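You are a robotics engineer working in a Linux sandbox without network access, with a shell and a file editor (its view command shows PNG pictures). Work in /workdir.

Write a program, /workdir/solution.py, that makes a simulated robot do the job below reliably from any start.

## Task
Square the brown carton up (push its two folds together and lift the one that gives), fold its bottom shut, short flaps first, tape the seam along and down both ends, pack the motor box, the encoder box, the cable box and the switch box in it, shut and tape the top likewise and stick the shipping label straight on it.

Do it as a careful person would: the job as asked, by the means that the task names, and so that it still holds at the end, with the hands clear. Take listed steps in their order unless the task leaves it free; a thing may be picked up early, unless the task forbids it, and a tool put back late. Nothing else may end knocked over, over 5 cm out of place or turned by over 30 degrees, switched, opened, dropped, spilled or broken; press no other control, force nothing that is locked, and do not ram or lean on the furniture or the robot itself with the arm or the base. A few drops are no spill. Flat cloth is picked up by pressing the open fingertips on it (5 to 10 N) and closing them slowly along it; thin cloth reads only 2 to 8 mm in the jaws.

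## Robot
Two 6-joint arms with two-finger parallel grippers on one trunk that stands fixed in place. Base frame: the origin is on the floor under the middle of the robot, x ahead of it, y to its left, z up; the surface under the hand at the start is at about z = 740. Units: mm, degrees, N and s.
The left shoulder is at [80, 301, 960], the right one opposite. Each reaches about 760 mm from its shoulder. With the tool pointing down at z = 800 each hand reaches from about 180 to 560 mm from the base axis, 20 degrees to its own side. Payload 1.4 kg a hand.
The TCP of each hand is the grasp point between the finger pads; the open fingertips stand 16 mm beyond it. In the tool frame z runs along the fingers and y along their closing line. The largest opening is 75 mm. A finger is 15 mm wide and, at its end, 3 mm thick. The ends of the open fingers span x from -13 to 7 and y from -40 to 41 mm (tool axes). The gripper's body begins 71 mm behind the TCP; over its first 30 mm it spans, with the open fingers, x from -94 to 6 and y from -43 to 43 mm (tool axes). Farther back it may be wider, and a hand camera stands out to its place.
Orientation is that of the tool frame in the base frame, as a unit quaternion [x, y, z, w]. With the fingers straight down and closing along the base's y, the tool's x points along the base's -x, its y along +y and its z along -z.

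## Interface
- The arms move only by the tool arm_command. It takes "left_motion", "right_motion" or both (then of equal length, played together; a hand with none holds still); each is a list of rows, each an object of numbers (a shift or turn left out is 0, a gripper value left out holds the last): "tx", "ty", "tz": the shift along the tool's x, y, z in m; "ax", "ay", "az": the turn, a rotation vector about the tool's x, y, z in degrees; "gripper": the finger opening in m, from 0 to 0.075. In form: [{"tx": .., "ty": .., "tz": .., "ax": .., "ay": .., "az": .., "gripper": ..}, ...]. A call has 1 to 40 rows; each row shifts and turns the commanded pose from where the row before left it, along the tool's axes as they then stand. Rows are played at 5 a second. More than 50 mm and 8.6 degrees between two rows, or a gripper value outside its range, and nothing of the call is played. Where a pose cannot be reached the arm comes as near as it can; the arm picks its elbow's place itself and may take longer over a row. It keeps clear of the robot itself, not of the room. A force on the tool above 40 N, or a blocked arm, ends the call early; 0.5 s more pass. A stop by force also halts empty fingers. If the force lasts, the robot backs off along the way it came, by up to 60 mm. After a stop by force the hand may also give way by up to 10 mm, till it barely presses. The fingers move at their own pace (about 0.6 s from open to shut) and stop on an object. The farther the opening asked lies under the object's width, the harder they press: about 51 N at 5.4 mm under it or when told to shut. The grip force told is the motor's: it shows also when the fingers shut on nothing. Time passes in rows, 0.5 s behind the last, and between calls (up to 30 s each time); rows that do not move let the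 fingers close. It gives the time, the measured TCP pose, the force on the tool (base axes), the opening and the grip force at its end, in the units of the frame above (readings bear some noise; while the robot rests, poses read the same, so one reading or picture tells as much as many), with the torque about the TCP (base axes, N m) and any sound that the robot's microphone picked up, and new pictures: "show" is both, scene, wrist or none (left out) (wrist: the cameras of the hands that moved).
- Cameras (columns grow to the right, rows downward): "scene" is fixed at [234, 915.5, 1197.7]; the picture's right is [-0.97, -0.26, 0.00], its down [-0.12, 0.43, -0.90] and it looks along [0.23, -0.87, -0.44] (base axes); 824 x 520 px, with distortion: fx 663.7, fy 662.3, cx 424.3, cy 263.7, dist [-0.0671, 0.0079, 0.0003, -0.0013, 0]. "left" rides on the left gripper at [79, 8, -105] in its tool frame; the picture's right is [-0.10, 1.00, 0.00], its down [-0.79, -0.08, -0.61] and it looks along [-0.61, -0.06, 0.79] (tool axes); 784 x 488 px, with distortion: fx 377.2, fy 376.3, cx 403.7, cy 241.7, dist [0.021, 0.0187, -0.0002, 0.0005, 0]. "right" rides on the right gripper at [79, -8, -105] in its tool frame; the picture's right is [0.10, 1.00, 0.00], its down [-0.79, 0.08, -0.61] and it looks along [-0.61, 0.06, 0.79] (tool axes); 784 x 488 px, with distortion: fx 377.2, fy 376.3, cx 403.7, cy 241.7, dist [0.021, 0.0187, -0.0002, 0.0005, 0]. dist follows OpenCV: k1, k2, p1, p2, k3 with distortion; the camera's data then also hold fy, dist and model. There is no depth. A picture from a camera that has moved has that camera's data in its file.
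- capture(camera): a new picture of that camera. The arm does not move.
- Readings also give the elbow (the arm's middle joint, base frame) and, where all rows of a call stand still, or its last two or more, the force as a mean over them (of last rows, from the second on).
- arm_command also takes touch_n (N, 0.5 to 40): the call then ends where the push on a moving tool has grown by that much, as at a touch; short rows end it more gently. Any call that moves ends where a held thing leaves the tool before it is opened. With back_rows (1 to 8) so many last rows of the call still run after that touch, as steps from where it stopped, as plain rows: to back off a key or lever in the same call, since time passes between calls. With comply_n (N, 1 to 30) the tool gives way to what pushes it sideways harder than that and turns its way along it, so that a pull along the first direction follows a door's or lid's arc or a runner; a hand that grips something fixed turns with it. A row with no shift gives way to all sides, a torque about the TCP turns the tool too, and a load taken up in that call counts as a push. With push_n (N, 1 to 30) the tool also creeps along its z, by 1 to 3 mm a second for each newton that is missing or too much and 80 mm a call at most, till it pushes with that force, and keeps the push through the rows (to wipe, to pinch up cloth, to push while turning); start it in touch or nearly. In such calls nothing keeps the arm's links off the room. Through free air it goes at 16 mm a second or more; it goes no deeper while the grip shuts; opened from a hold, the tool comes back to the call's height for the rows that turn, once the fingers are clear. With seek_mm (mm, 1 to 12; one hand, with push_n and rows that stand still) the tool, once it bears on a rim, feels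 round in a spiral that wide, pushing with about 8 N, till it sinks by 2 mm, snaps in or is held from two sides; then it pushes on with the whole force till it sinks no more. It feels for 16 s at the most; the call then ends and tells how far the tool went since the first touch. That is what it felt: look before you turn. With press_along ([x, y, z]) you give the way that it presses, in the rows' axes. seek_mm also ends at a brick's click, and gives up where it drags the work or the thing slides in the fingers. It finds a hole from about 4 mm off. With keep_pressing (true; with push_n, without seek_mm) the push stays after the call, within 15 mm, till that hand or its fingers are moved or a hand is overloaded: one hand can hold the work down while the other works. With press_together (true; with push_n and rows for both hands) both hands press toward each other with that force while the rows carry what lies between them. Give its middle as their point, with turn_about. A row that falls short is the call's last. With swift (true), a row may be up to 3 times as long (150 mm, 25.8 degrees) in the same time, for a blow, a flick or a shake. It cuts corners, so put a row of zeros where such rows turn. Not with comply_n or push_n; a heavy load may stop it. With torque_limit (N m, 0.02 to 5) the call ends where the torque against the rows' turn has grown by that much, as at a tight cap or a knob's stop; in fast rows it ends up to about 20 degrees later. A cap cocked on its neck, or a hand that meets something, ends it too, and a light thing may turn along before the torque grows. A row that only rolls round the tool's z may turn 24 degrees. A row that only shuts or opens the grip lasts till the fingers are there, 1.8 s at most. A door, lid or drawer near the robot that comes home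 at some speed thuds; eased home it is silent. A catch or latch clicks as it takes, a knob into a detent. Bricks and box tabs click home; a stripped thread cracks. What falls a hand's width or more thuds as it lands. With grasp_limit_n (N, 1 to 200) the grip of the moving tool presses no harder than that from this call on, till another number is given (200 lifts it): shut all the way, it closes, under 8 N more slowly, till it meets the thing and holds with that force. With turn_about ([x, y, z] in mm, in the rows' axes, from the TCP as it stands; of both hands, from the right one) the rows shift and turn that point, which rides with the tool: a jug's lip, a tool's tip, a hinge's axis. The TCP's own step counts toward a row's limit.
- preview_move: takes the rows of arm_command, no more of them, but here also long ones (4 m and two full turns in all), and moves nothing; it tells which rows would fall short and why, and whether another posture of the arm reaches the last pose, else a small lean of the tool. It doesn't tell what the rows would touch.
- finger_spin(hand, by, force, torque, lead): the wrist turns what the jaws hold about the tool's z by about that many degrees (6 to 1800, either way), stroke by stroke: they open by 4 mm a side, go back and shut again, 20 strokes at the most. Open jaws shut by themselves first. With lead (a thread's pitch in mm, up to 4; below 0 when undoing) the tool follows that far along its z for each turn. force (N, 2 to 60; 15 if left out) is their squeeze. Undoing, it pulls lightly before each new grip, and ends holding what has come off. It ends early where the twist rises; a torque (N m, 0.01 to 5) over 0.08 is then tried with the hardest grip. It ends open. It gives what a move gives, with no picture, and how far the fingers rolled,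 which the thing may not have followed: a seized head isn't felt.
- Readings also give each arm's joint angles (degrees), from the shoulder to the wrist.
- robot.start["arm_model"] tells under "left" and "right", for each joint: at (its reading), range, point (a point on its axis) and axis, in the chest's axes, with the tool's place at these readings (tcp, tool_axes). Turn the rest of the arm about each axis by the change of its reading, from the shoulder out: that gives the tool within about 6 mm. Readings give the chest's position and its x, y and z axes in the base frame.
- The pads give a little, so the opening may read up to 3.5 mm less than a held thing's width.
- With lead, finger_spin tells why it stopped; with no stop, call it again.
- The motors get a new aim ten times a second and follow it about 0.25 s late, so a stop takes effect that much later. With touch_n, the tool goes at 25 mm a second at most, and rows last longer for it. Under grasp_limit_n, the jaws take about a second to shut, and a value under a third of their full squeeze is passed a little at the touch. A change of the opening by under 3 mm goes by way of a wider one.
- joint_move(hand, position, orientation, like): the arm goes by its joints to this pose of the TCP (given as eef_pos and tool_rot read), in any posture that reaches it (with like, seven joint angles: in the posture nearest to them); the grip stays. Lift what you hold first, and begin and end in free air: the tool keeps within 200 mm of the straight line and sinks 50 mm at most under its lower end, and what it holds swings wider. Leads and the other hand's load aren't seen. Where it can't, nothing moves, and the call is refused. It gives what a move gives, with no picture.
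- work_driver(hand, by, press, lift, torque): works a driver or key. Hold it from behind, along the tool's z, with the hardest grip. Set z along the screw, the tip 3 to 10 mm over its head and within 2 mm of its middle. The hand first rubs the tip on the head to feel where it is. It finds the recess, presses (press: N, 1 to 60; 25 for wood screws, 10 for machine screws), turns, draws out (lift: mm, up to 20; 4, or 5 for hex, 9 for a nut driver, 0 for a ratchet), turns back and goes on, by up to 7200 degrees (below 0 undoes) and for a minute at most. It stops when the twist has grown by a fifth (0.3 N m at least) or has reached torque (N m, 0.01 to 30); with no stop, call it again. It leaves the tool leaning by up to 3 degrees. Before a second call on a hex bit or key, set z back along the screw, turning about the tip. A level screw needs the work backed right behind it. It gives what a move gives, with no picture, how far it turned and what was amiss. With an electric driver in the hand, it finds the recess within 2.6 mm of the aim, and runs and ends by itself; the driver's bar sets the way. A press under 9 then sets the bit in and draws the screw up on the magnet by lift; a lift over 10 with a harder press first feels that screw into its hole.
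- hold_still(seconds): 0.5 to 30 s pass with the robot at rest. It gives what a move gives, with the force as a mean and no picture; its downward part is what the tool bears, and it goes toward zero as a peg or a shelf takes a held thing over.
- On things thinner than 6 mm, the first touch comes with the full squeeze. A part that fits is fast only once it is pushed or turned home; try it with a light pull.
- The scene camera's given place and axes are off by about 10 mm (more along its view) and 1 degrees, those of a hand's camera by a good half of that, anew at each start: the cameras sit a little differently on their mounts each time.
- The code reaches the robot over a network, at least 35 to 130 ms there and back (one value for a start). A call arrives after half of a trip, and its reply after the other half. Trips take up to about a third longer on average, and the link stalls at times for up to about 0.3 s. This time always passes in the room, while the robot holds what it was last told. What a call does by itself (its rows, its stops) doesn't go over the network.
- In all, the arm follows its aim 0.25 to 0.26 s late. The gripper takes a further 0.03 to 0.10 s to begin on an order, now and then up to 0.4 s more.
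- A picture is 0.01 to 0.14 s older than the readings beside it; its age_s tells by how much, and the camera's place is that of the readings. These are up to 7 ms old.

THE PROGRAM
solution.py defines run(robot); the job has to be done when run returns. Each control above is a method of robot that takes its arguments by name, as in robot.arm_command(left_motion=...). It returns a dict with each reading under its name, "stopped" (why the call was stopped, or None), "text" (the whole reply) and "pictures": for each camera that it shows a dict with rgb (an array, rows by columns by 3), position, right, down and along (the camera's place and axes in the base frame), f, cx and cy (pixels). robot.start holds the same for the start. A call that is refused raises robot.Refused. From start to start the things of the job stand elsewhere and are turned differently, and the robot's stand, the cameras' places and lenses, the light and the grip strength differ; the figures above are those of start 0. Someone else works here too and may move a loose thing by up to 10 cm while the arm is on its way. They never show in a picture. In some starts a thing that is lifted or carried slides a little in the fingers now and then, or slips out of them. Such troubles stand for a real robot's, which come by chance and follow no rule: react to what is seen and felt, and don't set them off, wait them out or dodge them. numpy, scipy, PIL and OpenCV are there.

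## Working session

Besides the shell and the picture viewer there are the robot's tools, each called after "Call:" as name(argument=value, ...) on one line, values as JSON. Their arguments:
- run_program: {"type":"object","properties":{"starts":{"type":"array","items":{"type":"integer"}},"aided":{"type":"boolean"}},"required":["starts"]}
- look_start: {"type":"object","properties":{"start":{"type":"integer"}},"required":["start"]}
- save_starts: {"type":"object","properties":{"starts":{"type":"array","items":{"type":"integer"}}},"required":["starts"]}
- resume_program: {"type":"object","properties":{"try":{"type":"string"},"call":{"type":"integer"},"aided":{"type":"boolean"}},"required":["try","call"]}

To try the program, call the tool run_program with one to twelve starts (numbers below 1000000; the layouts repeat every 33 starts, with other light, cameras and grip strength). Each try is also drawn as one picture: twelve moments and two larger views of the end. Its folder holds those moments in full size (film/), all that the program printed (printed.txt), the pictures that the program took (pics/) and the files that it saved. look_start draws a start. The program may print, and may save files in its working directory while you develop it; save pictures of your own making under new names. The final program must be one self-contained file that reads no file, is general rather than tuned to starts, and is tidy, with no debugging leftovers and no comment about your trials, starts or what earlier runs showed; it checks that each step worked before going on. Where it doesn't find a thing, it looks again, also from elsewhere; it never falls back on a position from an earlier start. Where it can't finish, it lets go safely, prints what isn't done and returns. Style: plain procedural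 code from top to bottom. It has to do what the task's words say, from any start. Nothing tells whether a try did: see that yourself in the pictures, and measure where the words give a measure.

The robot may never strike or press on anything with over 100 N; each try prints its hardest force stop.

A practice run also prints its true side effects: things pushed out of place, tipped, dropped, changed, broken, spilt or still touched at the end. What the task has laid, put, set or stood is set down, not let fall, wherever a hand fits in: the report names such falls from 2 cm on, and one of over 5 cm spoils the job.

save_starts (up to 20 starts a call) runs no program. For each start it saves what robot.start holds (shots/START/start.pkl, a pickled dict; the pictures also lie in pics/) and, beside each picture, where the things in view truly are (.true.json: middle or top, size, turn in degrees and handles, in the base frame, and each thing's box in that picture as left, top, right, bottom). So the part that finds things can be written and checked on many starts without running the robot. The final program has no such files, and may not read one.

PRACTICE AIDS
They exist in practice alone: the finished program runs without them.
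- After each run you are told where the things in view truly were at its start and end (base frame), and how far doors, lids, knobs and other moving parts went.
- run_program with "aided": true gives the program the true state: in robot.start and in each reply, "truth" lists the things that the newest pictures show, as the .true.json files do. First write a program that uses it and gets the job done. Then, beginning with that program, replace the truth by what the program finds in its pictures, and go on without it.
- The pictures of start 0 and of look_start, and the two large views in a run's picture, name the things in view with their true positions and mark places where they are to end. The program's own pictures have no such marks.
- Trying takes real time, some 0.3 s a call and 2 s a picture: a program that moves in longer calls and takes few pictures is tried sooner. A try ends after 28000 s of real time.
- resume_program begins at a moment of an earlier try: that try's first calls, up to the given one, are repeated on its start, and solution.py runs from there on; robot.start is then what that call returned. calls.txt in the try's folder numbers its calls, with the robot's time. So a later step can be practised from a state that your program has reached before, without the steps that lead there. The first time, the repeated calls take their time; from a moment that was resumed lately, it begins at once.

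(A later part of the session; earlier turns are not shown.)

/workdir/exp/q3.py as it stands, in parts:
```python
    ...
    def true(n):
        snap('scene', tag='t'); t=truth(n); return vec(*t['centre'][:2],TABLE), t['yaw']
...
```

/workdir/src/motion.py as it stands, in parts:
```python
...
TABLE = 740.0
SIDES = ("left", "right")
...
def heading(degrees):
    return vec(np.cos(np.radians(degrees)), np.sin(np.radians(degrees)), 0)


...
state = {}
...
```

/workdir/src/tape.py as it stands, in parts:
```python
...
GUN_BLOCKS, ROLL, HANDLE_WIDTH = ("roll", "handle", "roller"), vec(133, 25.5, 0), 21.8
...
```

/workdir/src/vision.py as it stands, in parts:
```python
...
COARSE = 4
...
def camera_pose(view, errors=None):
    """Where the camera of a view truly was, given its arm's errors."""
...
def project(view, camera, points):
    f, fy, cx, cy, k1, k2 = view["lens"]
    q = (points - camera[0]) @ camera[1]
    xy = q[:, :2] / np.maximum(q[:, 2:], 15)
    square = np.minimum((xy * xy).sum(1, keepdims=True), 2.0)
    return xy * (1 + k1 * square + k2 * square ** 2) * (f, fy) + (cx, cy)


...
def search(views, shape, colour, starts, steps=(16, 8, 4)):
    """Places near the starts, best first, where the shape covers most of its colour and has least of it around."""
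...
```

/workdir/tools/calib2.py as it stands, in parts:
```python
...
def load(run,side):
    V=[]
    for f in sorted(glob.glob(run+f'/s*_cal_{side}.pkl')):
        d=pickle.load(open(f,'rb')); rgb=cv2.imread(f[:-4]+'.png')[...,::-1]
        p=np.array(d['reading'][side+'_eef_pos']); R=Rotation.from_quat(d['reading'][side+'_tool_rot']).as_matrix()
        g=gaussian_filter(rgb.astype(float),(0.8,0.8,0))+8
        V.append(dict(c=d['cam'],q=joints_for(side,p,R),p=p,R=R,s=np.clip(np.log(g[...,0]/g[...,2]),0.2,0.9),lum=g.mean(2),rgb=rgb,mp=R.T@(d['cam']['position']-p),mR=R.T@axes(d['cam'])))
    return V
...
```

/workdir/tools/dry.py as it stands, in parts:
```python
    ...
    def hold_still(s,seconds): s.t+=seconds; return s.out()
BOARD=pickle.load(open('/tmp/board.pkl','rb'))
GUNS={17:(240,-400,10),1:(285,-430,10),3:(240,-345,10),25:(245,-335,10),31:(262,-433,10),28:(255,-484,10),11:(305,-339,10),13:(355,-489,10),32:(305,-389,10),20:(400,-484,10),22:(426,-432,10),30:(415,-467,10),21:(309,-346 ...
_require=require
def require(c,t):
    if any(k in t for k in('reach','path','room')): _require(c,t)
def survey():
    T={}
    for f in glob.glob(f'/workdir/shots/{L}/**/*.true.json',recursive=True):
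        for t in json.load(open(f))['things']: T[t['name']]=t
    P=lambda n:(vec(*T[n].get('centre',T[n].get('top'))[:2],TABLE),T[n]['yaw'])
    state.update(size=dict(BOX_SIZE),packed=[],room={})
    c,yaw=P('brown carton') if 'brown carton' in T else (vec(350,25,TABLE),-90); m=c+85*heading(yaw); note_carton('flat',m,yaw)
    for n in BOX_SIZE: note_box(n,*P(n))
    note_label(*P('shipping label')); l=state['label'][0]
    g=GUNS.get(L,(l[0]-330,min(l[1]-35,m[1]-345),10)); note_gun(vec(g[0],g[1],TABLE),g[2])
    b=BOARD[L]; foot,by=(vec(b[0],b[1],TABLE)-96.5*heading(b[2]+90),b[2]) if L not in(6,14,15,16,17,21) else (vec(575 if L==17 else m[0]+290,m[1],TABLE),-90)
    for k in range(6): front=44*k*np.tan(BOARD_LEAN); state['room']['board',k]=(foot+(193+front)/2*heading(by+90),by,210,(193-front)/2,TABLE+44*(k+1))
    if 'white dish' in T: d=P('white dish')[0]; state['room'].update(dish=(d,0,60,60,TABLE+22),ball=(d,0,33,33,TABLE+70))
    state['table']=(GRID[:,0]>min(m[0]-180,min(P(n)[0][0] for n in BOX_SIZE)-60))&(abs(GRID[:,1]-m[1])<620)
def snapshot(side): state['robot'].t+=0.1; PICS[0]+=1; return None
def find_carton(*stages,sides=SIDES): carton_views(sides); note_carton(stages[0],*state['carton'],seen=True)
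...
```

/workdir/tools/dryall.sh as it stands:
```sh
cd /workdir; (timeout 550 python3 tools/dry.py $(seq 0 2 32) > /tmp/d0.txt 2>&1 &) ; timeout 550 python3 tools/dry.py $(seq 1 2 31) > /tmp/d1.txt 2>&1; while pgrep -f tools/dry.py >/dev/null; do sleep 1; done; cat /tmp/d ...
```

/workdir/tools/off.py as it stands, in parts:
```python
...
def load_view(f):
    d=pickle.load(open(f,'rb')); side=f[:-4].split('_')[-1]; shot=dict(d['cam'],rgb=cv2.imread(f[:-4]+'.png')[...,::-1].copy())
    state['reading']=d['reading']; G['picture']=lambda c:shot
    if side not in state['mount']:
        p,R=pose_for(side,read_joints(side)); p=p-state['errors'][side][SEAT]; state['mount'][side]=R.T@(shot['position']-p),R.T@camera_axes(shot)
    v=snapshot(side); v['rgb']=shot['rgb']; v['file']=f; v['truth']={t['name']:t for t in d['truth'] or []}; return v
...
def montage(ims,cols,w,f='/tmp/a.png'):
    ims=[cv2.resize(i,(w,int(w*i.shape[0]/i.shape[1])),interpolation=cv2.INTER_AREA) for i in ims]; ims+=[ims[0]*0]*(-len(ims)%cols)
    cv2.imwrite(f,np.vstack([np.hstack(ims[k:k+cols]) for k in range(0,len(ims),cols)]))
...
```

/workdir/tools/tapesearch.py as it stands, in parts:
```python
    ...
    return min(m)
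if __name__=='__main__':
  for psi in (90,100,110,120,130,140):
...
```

Call:
run_program(starts=[31,32], aided=true)

```text
start 31: the program ran to its end; ended at 44 s after 39 calls; force stops 0; side effects: none; picture: runs/101_start31/film.png
truly, at the start (base frame, mm): brown carton middle [333.0, 46.0, 742.0], turned -85.0 degrees; motor box middle [309.0, 309.0, 760.0], turned -17.0 degrees; brown carton inside top [288.0, 42.0, 828.0], turned -85.0 degrees; encoder box middle [419.0, 353.0, 757.0], turned 113.0 degrees; cable box middle [486.0, 250.0, 754.0], turned 90.0 degrees; switch box middle [541.0, 119.0, 755.0], turned -48.0 degrees; shipping label middle [584.0, -429.0, 815.0], turned -58.0 degrees; tennis ball middle [299.0, 458.0, 777.0], turned -90.0 degrees; brown carton back bottom flap middle [255.0, -132.0, 752.0], turned to 0.0 degrees (shut 90.0, open 0.0); brown carton back wall middle [349.0, -123.0, 752.0], turned to 178.0 degrees (shut 90.0, open 0.0); brown carton front bottom flap middle [239.0, 37.0, 742.0], turned to 0.0 degrees (shut 90.0, open 0.0); brown carton left bottom flap middle [240.0, 73.0, 749.0], turned to 0.0 degrees (shut 90.0, open 0.0); brown carton right bottom flap middle [263.0, -166.0, 745.0], turned to -0.0 degrees (shut 90.0, open 0.0); white dish middle [299.0, 458.0, 751.0], turned -90.0 degrees; brown carton left wall middle [329.0, 81.0, 749.0], turned to 2.0 degrees (shut 90.0, open 0.0); brown carton right wall middle [352.0, -158.0, 745.0], turned to 2.0 degrees (shut 90.0, open 0.0)
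truly, at the end (base frame, mm): brown carton middle [333.0, 46.0, 742.0], turned -85.0 degrees; motor box middle [309.0, 309.0, 760.0], turned -17.0 degrees; brown carton inside top [288.0, 42.0, 828.0], turned -85.0 degrees; encoder box middle [419.0, 353.0, 757.0], turned 113.0 degrees; cable box middle [486.0, 250.0, 754.0], turned 90.0 degrees; switch box middle [541.0, 119.0, 755.0], turned -48.0 degrees; shipping label middle [584.0, -429.0, 815.0], turned -58.0 degrees; tennis ball middle [299.0, 458.0, 777.0], turned -90.0 degrees; red tape gun middle [345.0, -392.0, 769.0], turned 12.0 degrees; white dish middle [299.0, 458.0, 751.0], turned -90.0 degrees; label feeder middle [606.0, -415.0, 777.0], turned -58.0 degrees; brown carton right bottom flap middle [263.0, -166.0, 745.0], turned to -0.0 degrees (shut 90.0, open 0.0); brown carton right wall middle [352.0, -158.0, 745.0], turned to 2.0 degrees (shut 90.0, open 0.0); brown carton back bottom flap middle [255.0, -132.0, 752.0], turned to 0.0 degrees (shut 90.0, open 0.0); brown carton right top flap middle [442.0, -150.0, 745.0], turned to -0.0 degrees (shut 90.0, open 0.0); brown carton back wall middle [349.0, -123.0, 752.0], turned to 178.0 degrees (shut 90.0, open 0.0)
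truly, parts that move: brown carton back bottom flap turns from 90 (shut) to 0 (open) degrees: 0 at the start, 0 to 0 on the way, 0 at the end; brown carton back wall turns from 90 (shut) to 0 (open) degrees: 178 at the start, 178 to 178 on the way, 178 at the end; brown carton front bottom flap turns from 90 (shut) to 0 (open) degrees: 0 at the start, 0 to 0 on the way, 0 at the end; brown carton left bottom flap turns from 90 (shut) to 0 (open) degrees: 0 at the start, 0 to 0 on the way, 0 at the end; brown carton right bottom flap turns from 90 (shut) to 0 (open) degrees: -0 at the start, -0 to -0 on the way, -0 at the end; brown carton left wall turns from 90 (shut) to 0 (open) degrees: 2 at the start, 2 to 2 on the way, 2 at the end; brown carton right wall turns from 90 (shut) to 0 (open) degrees: 2 at the start, 2 to 2 on the way, 2 at the end; brown carton right top flap turns from 90 (shut) to 0 (open) degrees: -0 at the start, -0 to -0 on the way, -0 at the end
The carton is packed, taped and labelled.

start 32: the program ran to its end; ended at 46 s after 39 calls; force stops 0; side effects: none; picture: runs/101_start32/film.png
truly, at the start (base frame, mm): brown carton middle [430.0, 105.0, 742.0], turned -90.0 degrees; motor box middle [305.0, 281.0, 760.0], turned 22.0 degrees; brown carton inside top [385.0, 105.0, 828.0], turned -90.0 degrees; encoder box middle [636.0, 195.0, 757.0], turned 38.0 degrees; cable box middle [482.0, 326.0, 754.0], turned -70.0 degrees; switch box middle [610.0, 419.0, 755.0], turned -69.0 degrees; shipping label middle [625.0, -335.0, 815.0], turned -90.0 degrees; brown carton back bottom flap middle [336.0, -65.0, 752.0], turned to 0.0 degrees (shut 90.0, open 0.0); brown carton right bottom flap middle [340.0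, -100.0, 745.0], turned to -0.0 degrees (shut 90.0, open 0.0); brown carton back wall middle [430.0, -65.0, 752.0], turned to 178.0 degrees (shut 90.0, open 0.0); brown carton front bottom flap middle [336.0, 105.0, 742.0], turned to 0.0 degrees (shut 90.0, open 0.0); brown carton right wall middle [430.0, -100.0, 745.0], turned to 2.0 degrees (shut 90.0, open 0.0); brown carton left bottom flap middle [340.0, 140.0, 749.0], turned to 0.0 degrees (shut 90.0, open 0.0); brown carton left wall middle [430.0, 140.0, 749.0], turned to 2.0 degrees (shut 90.0, open 0.0); tennis ball middle [360.0, 500.0, 777.0], turned -90.0 degrees; brown carton back top flap middle [524.0, -65.0, 752.0], turned to 0.0 degrees (shut 90.0, open 0.0)
truly, at the end (base frame, mm): brown carton middle [430.0, 105.0, 742.0], turned -90.0 degrees; motor box middle [305.0, 281.0, 760.0], turned 22.0 degrees; brown carton inside top [385.0, 105.0, 828.0], turned -90.0 degrees; encoder box middle [636.0, 195.0, 757.0], turned 38.0 degrees; cable box middle [482.0, 326.0, 754.0], turned -70.0 degrees; switch box middle [610.0, 419.0, 755.0], turned -69.0 degrees; shipping label middle [625.0, -335.0, 815.0], turned -90.0 degrees; tennis ball middle [360.0, 500.0, 777.0], turned -90.0 degrees; white dish middle [360.0, 500.0, 751.0], turned -90.0 degrees; red tape gun middle [394.0, -356.0, 769.0], turned 10.0 degrees; blue shorts middle [26.0, 643.0, 766.0], its own corners (two of the hem, then the upper outer ends) [[76.0, 628.0, 741.0], [-6.0, 598.0, 741.0], [-17.0, 655.0, 761.0], [-9.0, 674.0, 741.0]], the middle of its top edge [-56.0, 623.0, 759.0], 28% lying open; label feeder middle [651.0, -335.0, 777.0], turned -90.0 degrees; brown carton left bottom flap middle [340.0, 140.0, 749.0],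 turned to 0.0 degrees (shut 90.0, open 0.0); brown carton left wall middle [430.0, 140.0, 749.0], turned to 2.0 degrees (shut 90.0, open 0.0); brown carton right bottom flap middle [340.0, -100.0, 745.0], turned to -0.0 degrees (shut 90.0, open 0.0)
truly, parts that move: brown carton back bottom flap turns from 90 (shut) to 0 (open) degrees: 0 at the start, 0 to 0 on the way, 0 at the end; brown carton right bottom flap turns from 90 (shut) to 0 (open) degrees: -0 at the start, -0 to -0 on the way, -0 at the end; brown carton back wall turns from 90 (shut) to 0 (open) degrees: 178 at the start, 178 to 178 on the way, 178 at the end; brown carton front bottom flap turns from 90 (shut) to 0 (open) degrees: 0 at the start, 0 to 0 on the way, 0 at the end; brown carton right wall turns from 90 (shut) to 0 (open) degrees: 2 at the start, 2 to 2 on the way, 2 at the end; brown carton left bottom flap turns from 90 (shut) to 0 (open) degrees: 0 at the start, 0 to 0 on the way, 0 at the end; brown carton left wall turns from 90 (shut) to 0 (open) degrees: 2 at the start, 2 to 2 on the way, 2 at the end; brown carton back top flap turns from 90 (shut) to 0 (open) degrees: 0 at the start, 0 to 0 on the way, 0 at the end
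The carton is packed, taped and labelled.
```

```bash
cd /workdir; cat > tools/surveys.py <<'EOF'
"""collect the state after the survey for every layout -> /workdir/surveys.pkl"""
import pickle,glob,re,numpy as np,os
out={}
for f in sorted(glob.glob('/workdir/runs/*/states.pkl')):
    if f.split('/')[3]<'086': continue
    L=int(re.search(r'start(\d+)',f).group(1))%33
    with open(f,'rb') as fh:
        while True:
            try: r=pickle.load(fh)
            except Exception: break
            if 'table' in r[4] and r[6]==1 and r[7]: out[L]=(f,r[4]); break
pickle.dump(out,open('/workdir/surveys.pkl','wb')); print(sorted(out))
EOF
python3 tools/surveys.py; tail -22 runs/101_start32/log.txt | cut -c1-150; ls runs/101_start32 | tail -8
```

```text
[0, 2, 4, 6, 13, 16, 23]
snap s021_survey_left call 32
snap s022_survey_right call 33
#34 t=39.8 look_from L[178.4  91.4 968.7] e[-0.6  1.2 -1.7] F[ 1.8 -1.3 -0.4] w75.0 R[179.3 -90.  968.8] e[ 0.3  0.2 -1.6] F[2.5 0.3 0.5] w75.0 
snap s023_survey_left call 35
snap s024_survey_right call 36
#37 t=45.2 look_from L[319.4 477.2 996.9] e[-0.3 -0.5  0.4] F[2.2 0.6 0.8] w75.0 R[ 318.4 -475.8  995.8] e[-1.4  1.8 -0.7] F[-2.1  4.  -2.6] w75.0 
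snap s025_survey_left call 38
snap s026_survey_right call 39
   FIT calibration [428.8  18.2 -89.9  -0.1   0.1   0.2  -0.    0.1   0.5  -0.1   2.1   0.8  -0.4   2.3   4.7   8.8  -0.4  -0.6   0.6   0.    0.1   0.
  -0.7   0.6] sd [-0.5 -0.7  0.5] share 0.93 views 26
   FIT blue [303.6 283.  201.1] sd [0.4 0.2 0.4] share 0.84 views 6
   BOX motor box [303.6 283. ] 201 true ([305.0, 281.0, 760.0], 22.0, 0)
   FIT green [633.5 194.9  39.1] sd [0.7 0.5 1.2] share 0.85 views 6
   BOX encoder box [633.5 194.9] 39 true ([636.0, 195.0, 757.0], 38.0, 0)
   FIT orange [481.  327.2 109.4] sd [0.5 0.5 1. ] share 0.97 views 5
   BOX cable box [481.  327.2] 109 true ([482.0, 326.0, 754.0], -70.0, 0)
   FIT red [606.5 421.5 110.6] sd [1.1 1.  2.5] share 0.98 views 3
   BOX switch box [606.5 421.5] 111 true ([610.0, 419.0, 755.0], -69.0, 0)
   FIT gun red [ 302.5 -393.5   11.1] sd [0.7 0.5 0.4] share 0.76 views 6
   FIT white [ 623.  -334.3  -89.3] sd [1.3 0.6 1.1] share 1.00 views 2
   FIT card [705.   18.4 -90.1] sd [0.8 0.7 0.4] share 0.92 views 6
   FIT yellow [357.5 503.5 -57.4] sd [ 0.8  1.4 18.7] share 0.88 views 4
s024_survey_right.pkl
s024_survey_right.png
s025_survey_left.pkl
s025_survey_left.png
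s026_survey_right.pkl
s026_survey_right.png
solution.py
states.pkl
```

```bash
cd /workdir; cat > tools/surveys.py <<'EOF'
"""replay the survey offline from saved pictures -> /workdir/surveys/L.pkl ; args: run folders"""
exec(open('/workdir/tools/off.py').read())
import re
os.makedirs('/workdir/surveys',exist_ok=True)
note_box=_note_box
for run in sys.argv[1:]:
    L=int(re.search(r'start(\d+)',run).group(1))%33
    files=[f for f in sorted(glob.glob(f'/workdir/runs/{run}/s[0-9]*.pkl')) if 'scene' not in f]
    state.clear(); state.update(pickle.load(open(files[0],'rb'))['state']); state['greys']={s:[] for s in SIDES}; it=iter(files)
    def look_from(**p): return [load_view(next(it)) for _ in p]
    survey()
    pickle.dump({k:v for k,v in state.items() if k not in('reading','robot')},open(f'/workdir/surveys/{L}.pkl','wb'))
    print(L,run,'used',len(files)-len(list(it)),flush=True)
EOF
A=$(cd runs; ls -d 099_* 101_* 091_start0 098_start2 086_start4); B=$(cd runs; ls -d 100_* 094_start6 094_start13 098_start16 092_start23); (python3 tools/surveys.py $A > /tmp/a.txt 2>&1 &); python3 tools/surveys.py $B > /tmp/b.txt 2>&1; sleep 15; cat /tmp/a.txt /tmp/b.txt | tr '\n' ';'; echo; grep -h "BOX" runs/099_*/log.txt runs/10[01]_*/log.txt | grep -c true; grep -E "TROUBLE" runs/099_*/log.txt runs/10[01]_*/log.txt; for f in runs/099_*/log.txt runs/10[01]_*/log.txt; do echo $f $(grep FIT $f | grep -v calib | awk '{print $2, $(NF-2)}' | awk '$2<0.7' | tr '\n' ' '); done | awk 'NF>1'
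```

```text
Traceback (most recent call last):;  File "/workdir/tools/surveys.py", line 11, in <module>;    survey();    ~~~~~~^^;  File "<string>", line 1075, in survey;  File "<string>", line 982, in note_gun;KeyError: 'gun_touched';23 092_start23 used 26;13 094_start13 used 26;6 094_start6 used 26;16 098_start16 used 26;18 100_start18 used 26;19 100_start19 used 26;20 100_start20 used 26;21 100_start21 used 26;22 100_start22 used 26;24 100_start24 used 26;25 100_start25 used 26;26 100_start26 used 26;27 100_start27 used 26;28 100_start28 used 26;29 100_start29 used 26;30 100_start30 used 26;
104
runs/099_start1/log.txt gun 0.56 gun 0.00 gun 0.00 white 0.63
runs/099_start12/log.txt blue 0.33 blue 0.32
runs/099_start17/log.txt card 0.68
runs/099_start3/log.txt gun 0.66 card 0.53 card 0.04 card 0.00
runs/099_start7/log.txt green 0.65 green 0.39 green 0.31 gun 0.69
runs/100_start18/log.txt card 0.08
runs/100_start19/log.txt blue 0.59 blue 0.63 blue 0.35 blue 0.35 blue 0.22 red 0.68 red 0.40 red 0.41 card 0.69
runs/100_start22/log.txt card 0.05
runs/100_start25/log.txt blue 0.65 blue 0.60 gun 0.68
runs/100_start27/log.txt red 0.63 red 0.31 red 0.37
runs/100_start30/log.txt gun 0.69 card 0.02
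```

```bash
cd /workdir; sed -i "s/state\['greys'\]={s:\[\] for s in SIDES}/state.update(greys={s:[] for s in SIDES},gun_touched=False,tried=[],jumbled=False,jammed=False)/" tools/surveys.py;  (python3 tools/surveys.py $(cd runs; ls -d 099_start1* 091_start0) > /tmp/a.txt 2>&1 &); python3 tools/surveys.py $(cd runs; ls -d 099_start[3-9] 101_* 098_start2 086_start4) > /tmp/b.txt 2>&1; sleep 5; cat /tmp/a.txt /tmp/b.txt | tr '\n' ';'; echo; cat > /tmp/t12.py <<'EOF'
import pickle,glob,re,numpy as np,json
np.set_printoptions(precision=0,suppress=True)
ims=[]
for L in range(33):
    s=pickle.load(open(f'/workdir/surveys/{L}.pkl','rb')); T={}
    for f in glob.glob(f'/workdir/shots/{L}/**/*.true.json',recursive=True):
        for t in json.load(open(f))['things']: T[t['name']]=t
    e=[np.linalg.norm(s['room'][n][0][:2]-T[n]['centre'][:2]) for n in s['size'] if n in T]+[np.linalg.norm(s['label'][0][:2]-T['shipping label']['centre'][:2])]
    M=s['table'].reshape(-1,140); x=int((s['gun'][0][0]+100-160)/10); row=M[x]; i=int((s['gun'][0][1]+30+700)/10)
    while i>0 and row[i-1]: i-=1
    col=M[:,72]; j=int((s['carton'][0][0]-160)/10)
    while j>0 and col[j-1]: j-=1
    b=s['room']['board',0]; foot=b[0]-96.5*np.array([np.cos(np.radians(b[1]+90)),np.sin(np.radians(b[1]+90)),0])
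    print(L,'gun',s['gun'][0][:2],round(s['gun'][1]),'label',s['label'][0][:2],'carton',s['carton'][0][:2],'edge',i*10-700,'front',160+j*10,'foot',foot[:2],round(b[1]),'err',np.array(e),'ball' in s['room'],[n for n in s['size'] if s['size'][n][1]<s['size'][n][2]])
EOF
python3 /tmp/t12.py
```

```text
0 091_start0 used 26;1 099_start1 used 26;10 099_start10 used 26;11 099_start11 used 26;12 099_start12 used 26;14 099_start14 used 26;15 099_start15 used 26;17 099_start17 used 28;4 086_start4 used 26;2 098_start2 used 26;3 099_start3 used 26;5 099_start5 used 26;7 099_start7 used 26;8 099_start8 used 26;9 099_start9 used 26;31 101_start31 used 26;32 101_start32 used 26;
0 gun [ 346. -349.] 15 label [ 701. -354.] carton [439.  66.] edge -470 front 230 foot [661.  96.] -93 err [6. 5. 3. 2. 6.] True []
1 gun [ 302. -403.] -8 label [ 658. -417.] carton [ 285. -126.] edge -460 front 160 foot [510. -75.] -89 err [2. 3. 6. 5. 2.] True []
2 gun [ 358. -330.] 9 label [ 693. -266.] carton [423.  38.] edge -430 front 260 foot [754.  58.] -91 err [5. 3. 2. 4. 4.] True []
3 gun [ 243. -342.] -6 label [ 636. -361.] carton [279. -13.] edge -400 front 160 foot [589. -38.] -90 err [5. 4. 2. 5. 6.] True []
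4 gun [ 300. -391.] 10 label [ 618. -337.] carton [428.  19.] edge -420 front 230 foot [702.  19.] -90 err [2. 4. 1. 4. 8.] True []
5 gun [ 330. -483.] 11 label [ 672. -457.] carton [ 404. -126.] edge -510 front 230 foot [662. -23.] -99 err [3. 3. 1. 1. 2.] True []
6 gun [ 454. -347.] 7 label [ 796. -334.] carton [494. -34.] edge -480 front 280 foot [699.  90.] -91 err [2. 5. 4. 2. 4.] True []
7 gun [ 248. -389.] 9 label [ 574. -302.] carton [327.  39.] edge -420 front 170 foot [665.  54.] -90 err [6. 3. 4. 5. 6.] True []
8 gun [ 301. -441.] 10 label [ 623. -385.] carton [429. -30.] edge -470 front 230 foot [704. -29.] -90 err [4. 3. 1. 1. 2.] True []
9 gun [ 367. -431.] 10 label [ 724. -393.] carton [362.   6.] edge -530 front 210 foot [658. -67.] -88 err [5. 5. 6. 6. 4.] True []
10 gun [ 309. -294.] 15 label [ 667. -227.] carton [371.  58.] edge -410 front 210 foot [662. 142.] -91 err [2. 4. 4. 3. 3.] True []
11 gun [ 302. -343.] 10 label [ 623. -285.] carton [429.  69.] edge -380 front 230 foot [704.  70.] -90 err [5. 4. 5. 4. 2.] True []
12 gun [ 266. -413.] 6 label [ 592. -338.] carton [389. -23.] edge -450 front 190 foot [645. -15.] -89 err [5. 5. 5. 4. 2.] True []
13 gun [ 352. -495.] 11 label [ 676. -437.] carton [479. -81.] edge -520 front 280 foot [757. -80.] -90 err [3. 3. 3. 1. 2.] True []
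14 gun [ 374. -431.] 27 label [ 701. -355.] carton [443. -63.] edge -530 front 230 foot [705.  60.] -93 err [4. 3. 3. 3. 1.] True []
15 gun [ 281. -353.] 16 label [ 689. -314.] carton [407.  -5.] edge -380 front 180 foot [639.  -2.] -87 err [2. 3. 4. 6. 2.] True []
16 gun [ 352. -342.] 10 label [ 658. -305.] carton [433.  34.] edge -390 front 280 foot [731.  83.] -89 err [3. 3. 3. 4. 3.] True []
17 gun [ 218. -450.] 18 label [ 544. -378.] carton [286. -41.] edge -470 front 160 foot [587. -11.] -90 err [2. 3. 4. 2. 4.] True []
18 gun [ 325. -414.] 14 label [ 660. -328.] carton [405. -79.] edge -440 front 170 foot [718. -12.] -91 err [3. 3. 3. 5. 1.] True []
19 gun [ 265. -380.] 0 label [ 625. -349.] carton [355. -80.] edge -430 front 160 foot [575. -23.] -79 err [3. 3. 2. 3. 3.] True []
20 gun [ 418. -444.] 9 label [ 740. -401.] carton [501. -77.] edge -530 front 330 foot [753.  24.] -88 err [3. 3. 2. 1. 2.] True []
21 gun [ 306. -348.] 8 label [ 628. -348.] carton [468.  32.] edge -440 front 230 foot [690. -44.] -90 err [3. 2. 3. 3. 1.] True []
22 gun [ 409. -439.] 12 label [ 738. -399.] carton [508. -53.] edge -500 front 300 foot [796.  77.] -91 err [2. 1. 2. 2. 0.] True []
23 gun [ 342. -461.] 15 label [ 663. -385.] carton [ 406. -142.] edge -480 front 190 foot [650. -51.] -92 err [3. 3. 2. 3. 6.] True []
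24 gun [ 310. -324.] 29 label [ 622. -339.] carton [370.  89.] edge -330 front 160 foot [606. 106.] -92 err [3. 6. 7. 9. 6.] True []
25 gun [ 248. -321.] 3 label [ 639. -305.] carton [317.  30.] edge -360 front 160 foot [615.  89.] -90 err [1. 4. 6. 1. 3.] True []
26 gun [ 357. -401.] 8 label [ 674. -350.] carton [373. -26.] edge -500 front 210 foot [744. -56.] -88 err [4. 5. 3. 5. 3.] True []
27 gun [ 308. -422.] 7 label [ 633. -390.] carton [348. -58.] edge -460 front 190 foot [709.  -5.] -90 err [2. 6. 4. 9. 5.] True []
28 gun [ 251. -490.] 10 label [ 574. -440.] carton [379. -82.] edge -520 front 180 foot [655. -80.] -90 err [1. 1. 2. 1. 5.] True []
29 gun [ 226. -450.] 11 label [ 557. -381.] carton [ 365. -115.] edge -480 front 220 foot [575. -85.] -85 err [4. 6. 4. 5. 4.] True []
30 gun [ 406. -473.] 33 label [ 705. -401.] carton [465. -79.] edge -470 front 230 foot [702. -92.] -87 err [3. 3. 3. 4. 3.] True []
31 gun [ 254. -430.] 12 label [ 584. -432.] carton [339. -41.] edge -460 front 180 foot [659. -31.] -93 err [2. 2. 3. 2. 3.] True []
32 gun [ 303. -393.] 11 label [ 623. -334.] carton [429.  18.] edge -420 front 230 foot [705.  18.] -90 err [2. 3. 2. 4. 2.] True []
```

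```bash
cd /workdir; python3 - <<'EOF'
s=open('tools/dry.py').read()
i=s.index('def survey():'); j=s.index('def snapshot(side)')
s=s[:i]+'''def survey():
    S=pickle.load(open(f'/workdir/surveys/{L}.pkl','rb'))
    state.update({k:S[k] for k in('size','room','table','gun','gun_at_first','label','carton','stage')},packed=[],seen=False)
'''+s[j:]
i=s.index("BOARD=pickle"); j=s.index("_require=require")
s=s[:i]+s[j:]
open('tools/dry.py','w').write(s)
EOF
bash tools/dryall.sh | cut -c1-200
```

```text
0 ok t=688 pics 56 cpu 13 400 430 G[ 411 -491]54 G[ 346 -349]14.601550210933691 {}
1 FAIL making room: there is no room for the tape gun t=4 pics 1 cpu 1 360 400 {}
2 ok t=723 pics 61 cpu 13 400 430 G[ 428 -491]54 s~[637  89]r90 s>[575 300] G[ 358 -330]8.6799582239688 {}
3 ok t=717 pics 60 cpu 14 400 420 G[ 390 -494]58 e>[500 400] c>[400 500] G[ 243 -342]-6.386120218432663 {'plan carton_views': "-6 r:('board', 4) 0s", 'plan slide': "-8 r:('board', 4) 0s"}
4 ok t=730 pics 63 cpu 15 400 430 G[ 265 -467]42 m>[400 350] c~[604 294]r0 s>[400 350] G[ 300 -391]9.678068389508756 {}
5 ok t=737 pics 62 cpu 13 400 430 G[ 398 -569]54 m>[300 300] s>[525 275] c>[275 425] G[ 330 -483]11.232062586568157 {}
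6 ok t=727 pics 64 cpu 12 435 430 G[ 505 -461]54 m>[400 350] c~[447 293]r0 e~[560 340]r108 G[ 454 -347]7.178236376560301 {'fold_short_flapsL': -4}
7 ok t=734 pics 62 cpu 12 400 430 G[ 253 -466]42 s>[450 350] c>[500 425] e>[275 400] G[ 248 -389]9.140555130010027 {}
8 ok t=750 pics 69 cpu 13 400 430 G[ 349 -515]54 e>[475 350] c~[622 141]r0 c~[622 206]r0 c~[559 270]r0 s>[350 325] G[ 301 -441]10.047505763759705 {}
9 ok t=716 pics 60 cpu 11 400 430 G[ 436 -507]54 e>[475 350] s>[400 350] G[ 367 -431]9.566280660583114 {}
10 FAIL making room: there is no room for the tape gun t=4 pics 1 cpu 0 400 430 {}
11 FAIL making room: there is no room for the tape gun t=4 pics 1 cpu 0 400 430 {}
12 FAIL packing the motor box: the motor box cannot be taken up t=452 pics 44 cpu 16 400 430 G[ 338 -496]54 e>[400 350] s>[300 325] s>[500 350] e>[350 350] e>[400 375] e>[325 325] e>[375 350] e>[325 3
13 ok t=751 pics 65 cpu 16 433.83538497968067 430 G[ 420 -567]54 m>[325 275] s~[675  84]r108 s>[525 350] e>[350 275] G[ 352 -495]11.368624760235177 {'fold_short_flapsL': -3}
14 ok t=722 pics 60 cpu 12 400 430 G[ 444 -487]54 e>[450 350] m>[325 300] G[ 374 -431]26.635040061585684 {}
15 ok t=709 pics 60 cpu 16 400 430 G[ 365 -491]54 e>[375 350] c>[375 350] G[ 281 -353]15.99770774520134 {}
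16 FAIL making room: there is no room for the tape gun t=4 pics 1 cpu 0 400 430 {}
17 ok t=741 pics 64 cpu 15 400 420 G[ 279 -507]54 e>[400 375] s>[500 325] c>[500 425] m>[400 500] G[ 218 -450]18.24235247850568 {'plan carton_views': "-6 r:('board', 4) 0s", 'plan slide': "-8 r:('boar
18 FAIL making room: there is no room for the tape gun t=4 pics 1 cpu 1 400 430 {}
19 ok t=710 pics 60 cpu 12 390 405 G[ 341 -493]54 e>[400 350] m>[450 450] G[ 265 -380]-0.27065283977539795 {}
20 ok t=722 pics 63 cpu 12 435 430 G[ 487 -520]54 m>[400 350] s>[350 250] e~[436 327]r0 G[ 418 -444]9.320249364251673 {'fold_short_flapsL': -4}
21 FAIL making room: there is no room for the tape gun t=4 pics 1 cpu 1 422.6142878055393 430 {}
22 ok t=742 pics 64 cpu 12 435 430 G[ 456 -539]54 m>[400 350] s>[525 350] e>[400 350] c>[400 350] G[ 409 -439]12.224025109057866 {'fold_short_flapsL': -4}
23 ok t=733 pics 62 cpu 13 400 430 G[ 406 -540]54 c>[275 400] e>[525 425] m>[275 250] G[ 342 -461]15.122588182720818 {}
24 ok t=712 pics 60 cpu 15 400 430 G[ 336 -491]54 e>[375 375] m>[275 325] G[ 310 -324]29.42872790081243 {'plan set_box_down': '-8 l:platform 0s'}
25 FAIL making room: there is no room for the tape gun t=4 pics 1 cpu 0 400 430 {}
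26 ok t=709 pics 61 cpu 15 400 430 G[ 407 -494]54 m>[375 350] s~[459 301]r0 G[ 357 -401]8.268862884459013 {}
27 ok t=757 pics 67 cpu 15 400 430 G[ 379 -503]54 m>[400 350] c>[325 250] e>[500 400] s~[555 170]r60 s>[525 275] G[ 308 -422]6.831793318407409 {}
28 ok t=738 pics 62 cpu 17 400 430 G[ 301 -566]54 s>[325 275] e>[450 450] c>[525 250] G[ 251 -490]9.599790587510643 {}
29 ok t=732 pics 60 cpu 16 400 400 G[ 294 -536]54 m>[325 300] c>[425 450] G[ 226 -450]11.340941742327667 {}
30 ok t=738 pics 65 cpu 14 420.37343103587 430 G[ 446 -503]54 c>[450 350] m>[325 300] e>[500 450] s~[448 339]r0 G[ 406 -473]32.536279204491095 {'fold_short_flapsL': -2}
31 ok t=709 pics 60 cpu 15 400 430 G[ 321 -501]54 c>[475 425] s>[525 325] G[ 254 -430]11.871554994900297 {'plan come_over': '2 l:platform 0s', 'plan lower_into_carton': '2 l:platform 0s'}
32 ok t=721 pics 63 cpu 15 400 430 G[ 266 -466]42 c>[400 350] e>[500 350] s~[420 314]r0 G[ 303 -393]11.061462271395401 {'plan come_over': '1 l:platform 0s', 'plan lower_into_carton': '1 l:platform 0s'
```

```bash
cd /workdir; cat > /tmp/t13.py <<'EOF'
exec(open('/workdir/tools/off.py').read())
ims=[]
for L in map(int,sys.argv[1:]):
    s=pickle.load(open(f'/workdir/surveys/{L}.pkl','rb')); M=s['table'].reshape(-1,140)[::-1,::-1]
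    im=cv2.resize(np.dstack([M*200+30]*3).astype('uint8'),None,fx=2.5,fy=2.5,interpolation=0)
    P=lambda p:(int((695-p[1])/4),int((895-p[0])/4))
    for n,(m,y,a,b,t) in s['room'].items():
        if isinstance(n,tuple) and n[1]: continue
        cv2.polylines(im,[np.array([P(m+i*a*heading(y)+j*b*heading(y+90)) for i,j in((1,1),(1,-1),(-1,-1),(-1,1))])],True,(0,0,255) if n in GUN_BLOCKS else (200,100,0))
    cv2.line(im,P((160,-338)),P((900,-338)),(0,160,0)); cv2.putText(im,str(L),(5,180),0,.6,(0,0,255),2); ims.append(im)
montage(ims,4,350)
EOF
python3 /tmp/t13.py 1 3 4 10 11 12 15 16 18 21 24 25 30 17 7 2; grep -n "grey" src/vision.py | head -20
```

```text
16:    "grey": lambda r, b, light: (light > 0.55) & (light < 1.4) & (abs(r) < 0.05) & (abs(b) < 0.07)}
100:        state["greys"][side].append(np.median(samples, axis=0))
101:    grey = np.median(state["greys"][side] or [(0.05, -0.1, 105)], axis=0)
102:    r, b, light = hues[..., 0] - grey[0], hues[..., 1] - grey[1], hues[..., 2] / grey[2]
137:        for hull in blobs(view, colour) if colour not in ("card", "grey") else ():
```

View /tmp/a.png

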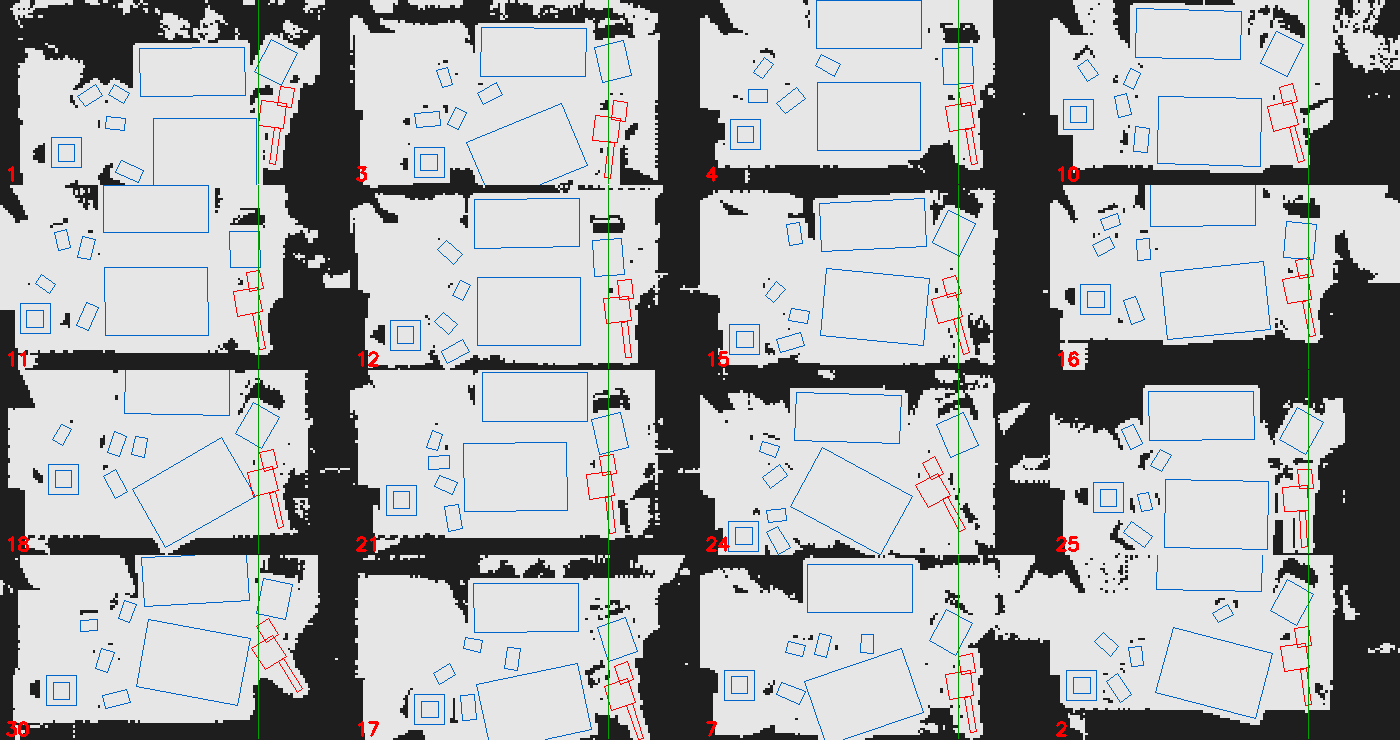

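```bash
cd /workdir; sed -n 1,150p src/vision.py
```

```text
# ---------------------------------------------------------------- pictures
# A view is a picture of a hand's camera, split by colour, together with the arm's readings at that moment.

COLOURS = {
    "card": lambda r, b, light: (r - b > 0.44) & (r > 0.1) & (r < 0.75) & (b < -0.8 * r),
    "orange": lambda r, b, light: (r > 0.42) & (b < -0.5 * r) & (b > -1.25 * r),
    "red": lambda r, b, light: (r > 0.35) & (b > -0.35 * r),
    "gun red": lambda r, b, light: (r > 0.35) & (b > -0.35 * r),
    "blue": lambda r, b, light: (r < -0.18) & (b > 0.24),
    "green": lambda r, b, light: (r < -0.33) & (b < -0.15),
    "yellow": lambda r, b, light: (r < 0.15) & (b < -1.2),
    "white": lambda r, b, light: (light > 1.4) & (abs(r) < 0.2) & (abs(b) < 0.25),
    "dark": lambda r, b, light: light < 0.65,
    "grey": lambda r, b, light: (light > 0.55) & (light < 1.4) & (abs(r) < 0.05) & (abs(b) < 0.07)}
BOX_COLOUR = {"motor box": "blue", "encoder box": "green", "cable box": "orange", "switch box": "red"}
COARSE = 4
FINGER_CORNERS = np.array([(-14, -1, 17), (8, -1, 17), (-14, 4, 17), (8, 4, 17), (-38, -1, -8), (-80, -1, -60), (-80, 24, -60),
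                           (8, -1, -72), (8, 25, -66)], float)


def mount_of(side, errors):
    place, axes = state["mount"][side]
    return place + errors[CAMERA_PLACE], from_rotvec(errors[CAMERA_TURN]) @ axes


def camera_pose(view, errors=None):
    """Where the camera of a view truly was, given its arm's errors."""
    side, q = view["side"], view["joints"][view["side"]]
    errors = state["errors"][side] if errors is None else errors
    key = errors.tobytes()
    if view.get("errors") != key:
        (p, R), (place, axes) = pose_for(side, q + unread(q, errors)), mount_of(side, errors)
        view.update(errors=key, camera=(p + errors[SEAT] - state["errors"][side][SEAT] + R @ place, R @ axes))
    return view["camera"]


def project(view, camera, points):
    f, fy, cx, cy, k1, k2 = view["lens"]
    q = (points - camera[0]) @ camera[1]
    xy = q[:, :2] / np.maximum(q[:, 2:], 15)
    square = np.minimum((xy * xy).sum(1, keepdims=True), 2.0)
    return xy * (1 + k1 * square + k2 * square ** 2) * (f, fy) + (cx, cy)


def rays(view, camera, pixels):
    f, fy, cx, cy, k1, k2 = view["lens"]
    xy = (pixels - vec(cx, cy)) / (f, fy)
    square = (xy * xy).sum(-1, keepdims=True)
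    d = np.concatenate([xy / (1 + k1 * square + k2 * square ** 2), np.ones_like(square)], -1) @ camera[1].T
    return d / np.linalg.norm(d, axis=-1, keepdims=True)


def at_height(view, pixels, height):
    """The points at a height that pixels of a view show."""
    camera = camera_pose(view)
    d = rays(view, camera, pixels)
    return camera[0] + d * (height - camera[0][2]) / np.minimum(d[..., 2:], -0.02)


def unhidden(view):
    """The part of a view, coarsely, that the robot's own arms do not cover."""
    rows, columns = view["shape"]
    pixels = COARSE * (np.dstack(np.meshgrid(np.arange(columns // COARSE), np.arange(rows // COARSE))) + 0.5)
    camera = camera_pose(view)
    d, fingers = rays(view, camera, pixels), np.zeros(pixels.shape[:2], np.uint8)
    mount = mount_of(view["side"], state["errors"][view["side"]])
    for mirror in (vec(1, 1, 1), vec(1, -1, 1)):
        corners = project(view, mount, (FINGER_CORNERS + view["widths"][view["side"]] / 2 * Y) * mirror)
        cv2.fillConvexPoly(fingers, cv2.convexHull((corners / COARSE).astype(np.int32)), 1)
    free = cv2.dilate(fingers, np.ones((5, 5), np.uint8)) == 0
    for side in SIDES:
        q = view["joints"][side]
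        balls, radii = body(side, (q + unread(q, state["errors"][side]))[None], vec(view["widths"][side]))
        first = 2 * len(FINGER_BALLS) if side == view["side"] else 0
        balls, radii = balls[0, first:] - camera[0], radii[first:] + (0 if side == view["side"] else 12)
        distances = np.linalg.norm(balls, axis=1)
        apart = distances > radii + 25
        free &= (d @ (balls[apart] / distances[apart, None]).T < np.sqrt(1 - (radii / distances)[apart] ** 2)).all(-1)
    return free


def snapshot(side):
    shot = picture(side)
    place, axes = state["mount"][side]
    R = camera_axes(shot) @ axes.T
    q = joints_for(side, shot["position"] - R @ place + state["errors"][side][SEAT], R)
    view = {"side": side, "shape": shot["rgb"].shape[:2], "masks": {}, "widths": {hand: opening(hand) for hand in SIDES},
            "joints": {side: q, OTHER[side]: read_joints(OTHER[side])},
            "lens": (shot["f"], shot.get("fy", shot["f"]), shot["cx"], shot["cy"], *shot.get("dist", (0, 0))[:2])}
    view["free"] = unhidden(view)
    rgb = cv2.GaussianBlur(shot["rgb"].astype(np.float32), (0, 0), 0.9) + 6
    hues = np.dstack([np.log(rgb[..., 0] / rgb[..., 1]), np.log(rgb[..., 2] / rgb[..., 1]), rgb.mean(2)])
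    rows, columns = np.nonzero(view["free"])
    middling = (abs(at_height(view, COARSE * np.column_stack([columns, rows]), TABLE) - vec(450, 50, 0))[:, :2] < (170, 430)).all(1)
    samples = hues[COARSE * rows[middling], COARSE * columns[middling]]
    samples = samples[(abs(samples[:, 0] - 0.05) < 0.17) & (abs(samples[:, 1] + 0.1) < 0.22) & (samples[:, 2] > 65)]
    if len(samples) > 400:
        state["greys"][side].append(np.median(samples, axis=0))
    grey = np.median(state["greys"][side] or [(0.05, -0.1, 105)], axis=0)
    r, b, light = hues[..., 0] - grey[0], hues[..., 1] - grey[1], hues[..., 2] / grey[2]
    view["warmth"] = (r - b).astype(np.float16)
    for colour, test in COLOURS.items():
        view["masks"][colour] = (test(r, b, light) & ((rgb.max(2) > 26) | (colour == "dark"))).astype(np.uint8)
    return view


def outlines(mask, least=40):
    contours = cv2.findContours(cv2.morphologyEx(mask, cv2.MORPH_CLOSE, np.ones((5, 5), np.uint8)), cv2.RETR_LIST, cv2.CHAIN_APPROX_SIMPLE)[0]
    return [cv2.convexHull(contour)[:, 0] for contour in contours if -cv2.contourArea(contour, True) > least]


def blobs(view, colour):
    """The convex outlines of the patches of a colour, together with the white labels printed on them."""
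    if (colour, "blobs") not in view:
        hulls = outlines(view["masks"][colour])
        if colour == "white":
            hulls = [hull for hull in hulls if hull.min() > 1 and (hull.max(0) < vec(*view["shape"][::-1]) - 2).all()]
        elif colour in BOX_COLOUR.values() and hulls:
            mask = np.zeros(view["shape"], np.uint8)
            for hull in hulls:
                cv2.fillConvexPoly(mask, hull, 1)
                for label in blobs(view, "white"):
                    touching = sum(cv2.pointPolygonTest(hull, point.tolist(), True) > -4 for point in label.astype(float))
                    if touching > 1 and cv2.contourArea(label) < 3 * cv2.contourArea(hull):
                        cv2.fillConvexPoly(mask, label, 1)
            hulls = outlines(mask)
        view[colour, "blobs"] = hulls
    return view[colour, "blobs"]


def layer(view, colour):
    """A view's mask of a colour with print and labels filled in, fine and as coarse votes for and against."""
    if (colour, "layer") not in view:
        mask = view["masks"][colour].copy()
        for hull in blobs(view, colour) if colour not in ("card", "grey") else ():
            cv2.fillConvexPoly(mask, hull, 255)
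        mask = 255 * np.minimum(mask, 1)
        view[colour, "layer"] = cv2.GaussianBlur(mask, (0, 0), 1.0), cv2.resize(mask, view["free"].shape[::-1], interpolation=cv2.INTER_AREA)
    fine, coarse = view[colour, "layer"]
    return fine, (coarse / np.float32(127.5) - 1) * view["free"]


# ---------------------------------------------------------------- fitting shapes to views
# A shape is a list of convex parts, each given by its corners; a place is its x, y and yaw on the table.

def block(x, y, z):
    return np.array([(a, b, c) for a in x for b in y for c in z], float)
```

```bash
cd /workdir; cat > /tmp/t14.py <<'EOF'
exec(open('/workdir/tools/off.py').read())
import re,warnings; warnings.simplefilter('ignore')
RUNS={int(re.search(r'start(\d+)',r).group(1))%33:r.split('/')[-1] for r in sorted(glob.glob('/workdir/runs/09[1-9]_*')+glob.glob('/workdir/runs/10[01]_*')+['/workdir/runs/086_start4']) if glob.glob(r+'/s001_survey*')}
def views_of(L):
    files=[f for f in sorted(glob.glob(f'/workdir/runs/{RUNS[L]}/s[0-9]*_survey*.pkl'))][:26]
    S=pickle.load(open(f'/workdir/surveys/{L}.pkl','rb')); state.clear(); state.update(S); state['greys']={s:[] for s in SIDES}
    return [load_view(f) for f in files]
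if __name__=='__main__' and len(sys.argv)>1:
  ims=[]
  xs,ys=np.arange(900,130,-4.),np.arange(750,-750,-4.); P=np.array([(x,y,TABLE) for x in xs for y in ys])
  for L in map(int,sys.argv[1:]):
    st=[]
    for v in views_of(L):
        cam=camera_pose(v); px=project(v,cam,P).astype('float32').reshape(len(xs),len(ys),2)
        ok=((P-cam[0])@cam[1][:,2]>40)&(np.linalg.norm(P-cam[0],axis=1)<2*(cam[0][2]-TABLE)); ok=ok.reshape(len(xs),len(ys))
        ok&=cv2.remap(v['free'].astype('uint8'),px/COARSE,None,cv2.INTER_NEAREST)>0
        im=cv2.remap(v['rgb'][...,::-1].copy(),px,None,cv2.INTER_LINEAR).astype('float32'); im[~ok]=np.nan; st.append(im)
    m=np.nanmedian(st,0); m[np.isnan(m[...,0])]=(120,0,120); m=np.clip(m*1.3,0,255).astype('uint8'); cv2.putText(m,str(L),(5,20),0,.6,(0,0,255),2); cv2.line(m,(272,0),(272,200),(0,200,0)); ims.append(m)
  montage(ims,3,470)
EOF
python3 /tmp/t14.py 1 10 11 16 17 18 21 25 30 28 24 4
```

```text
(no output)
```

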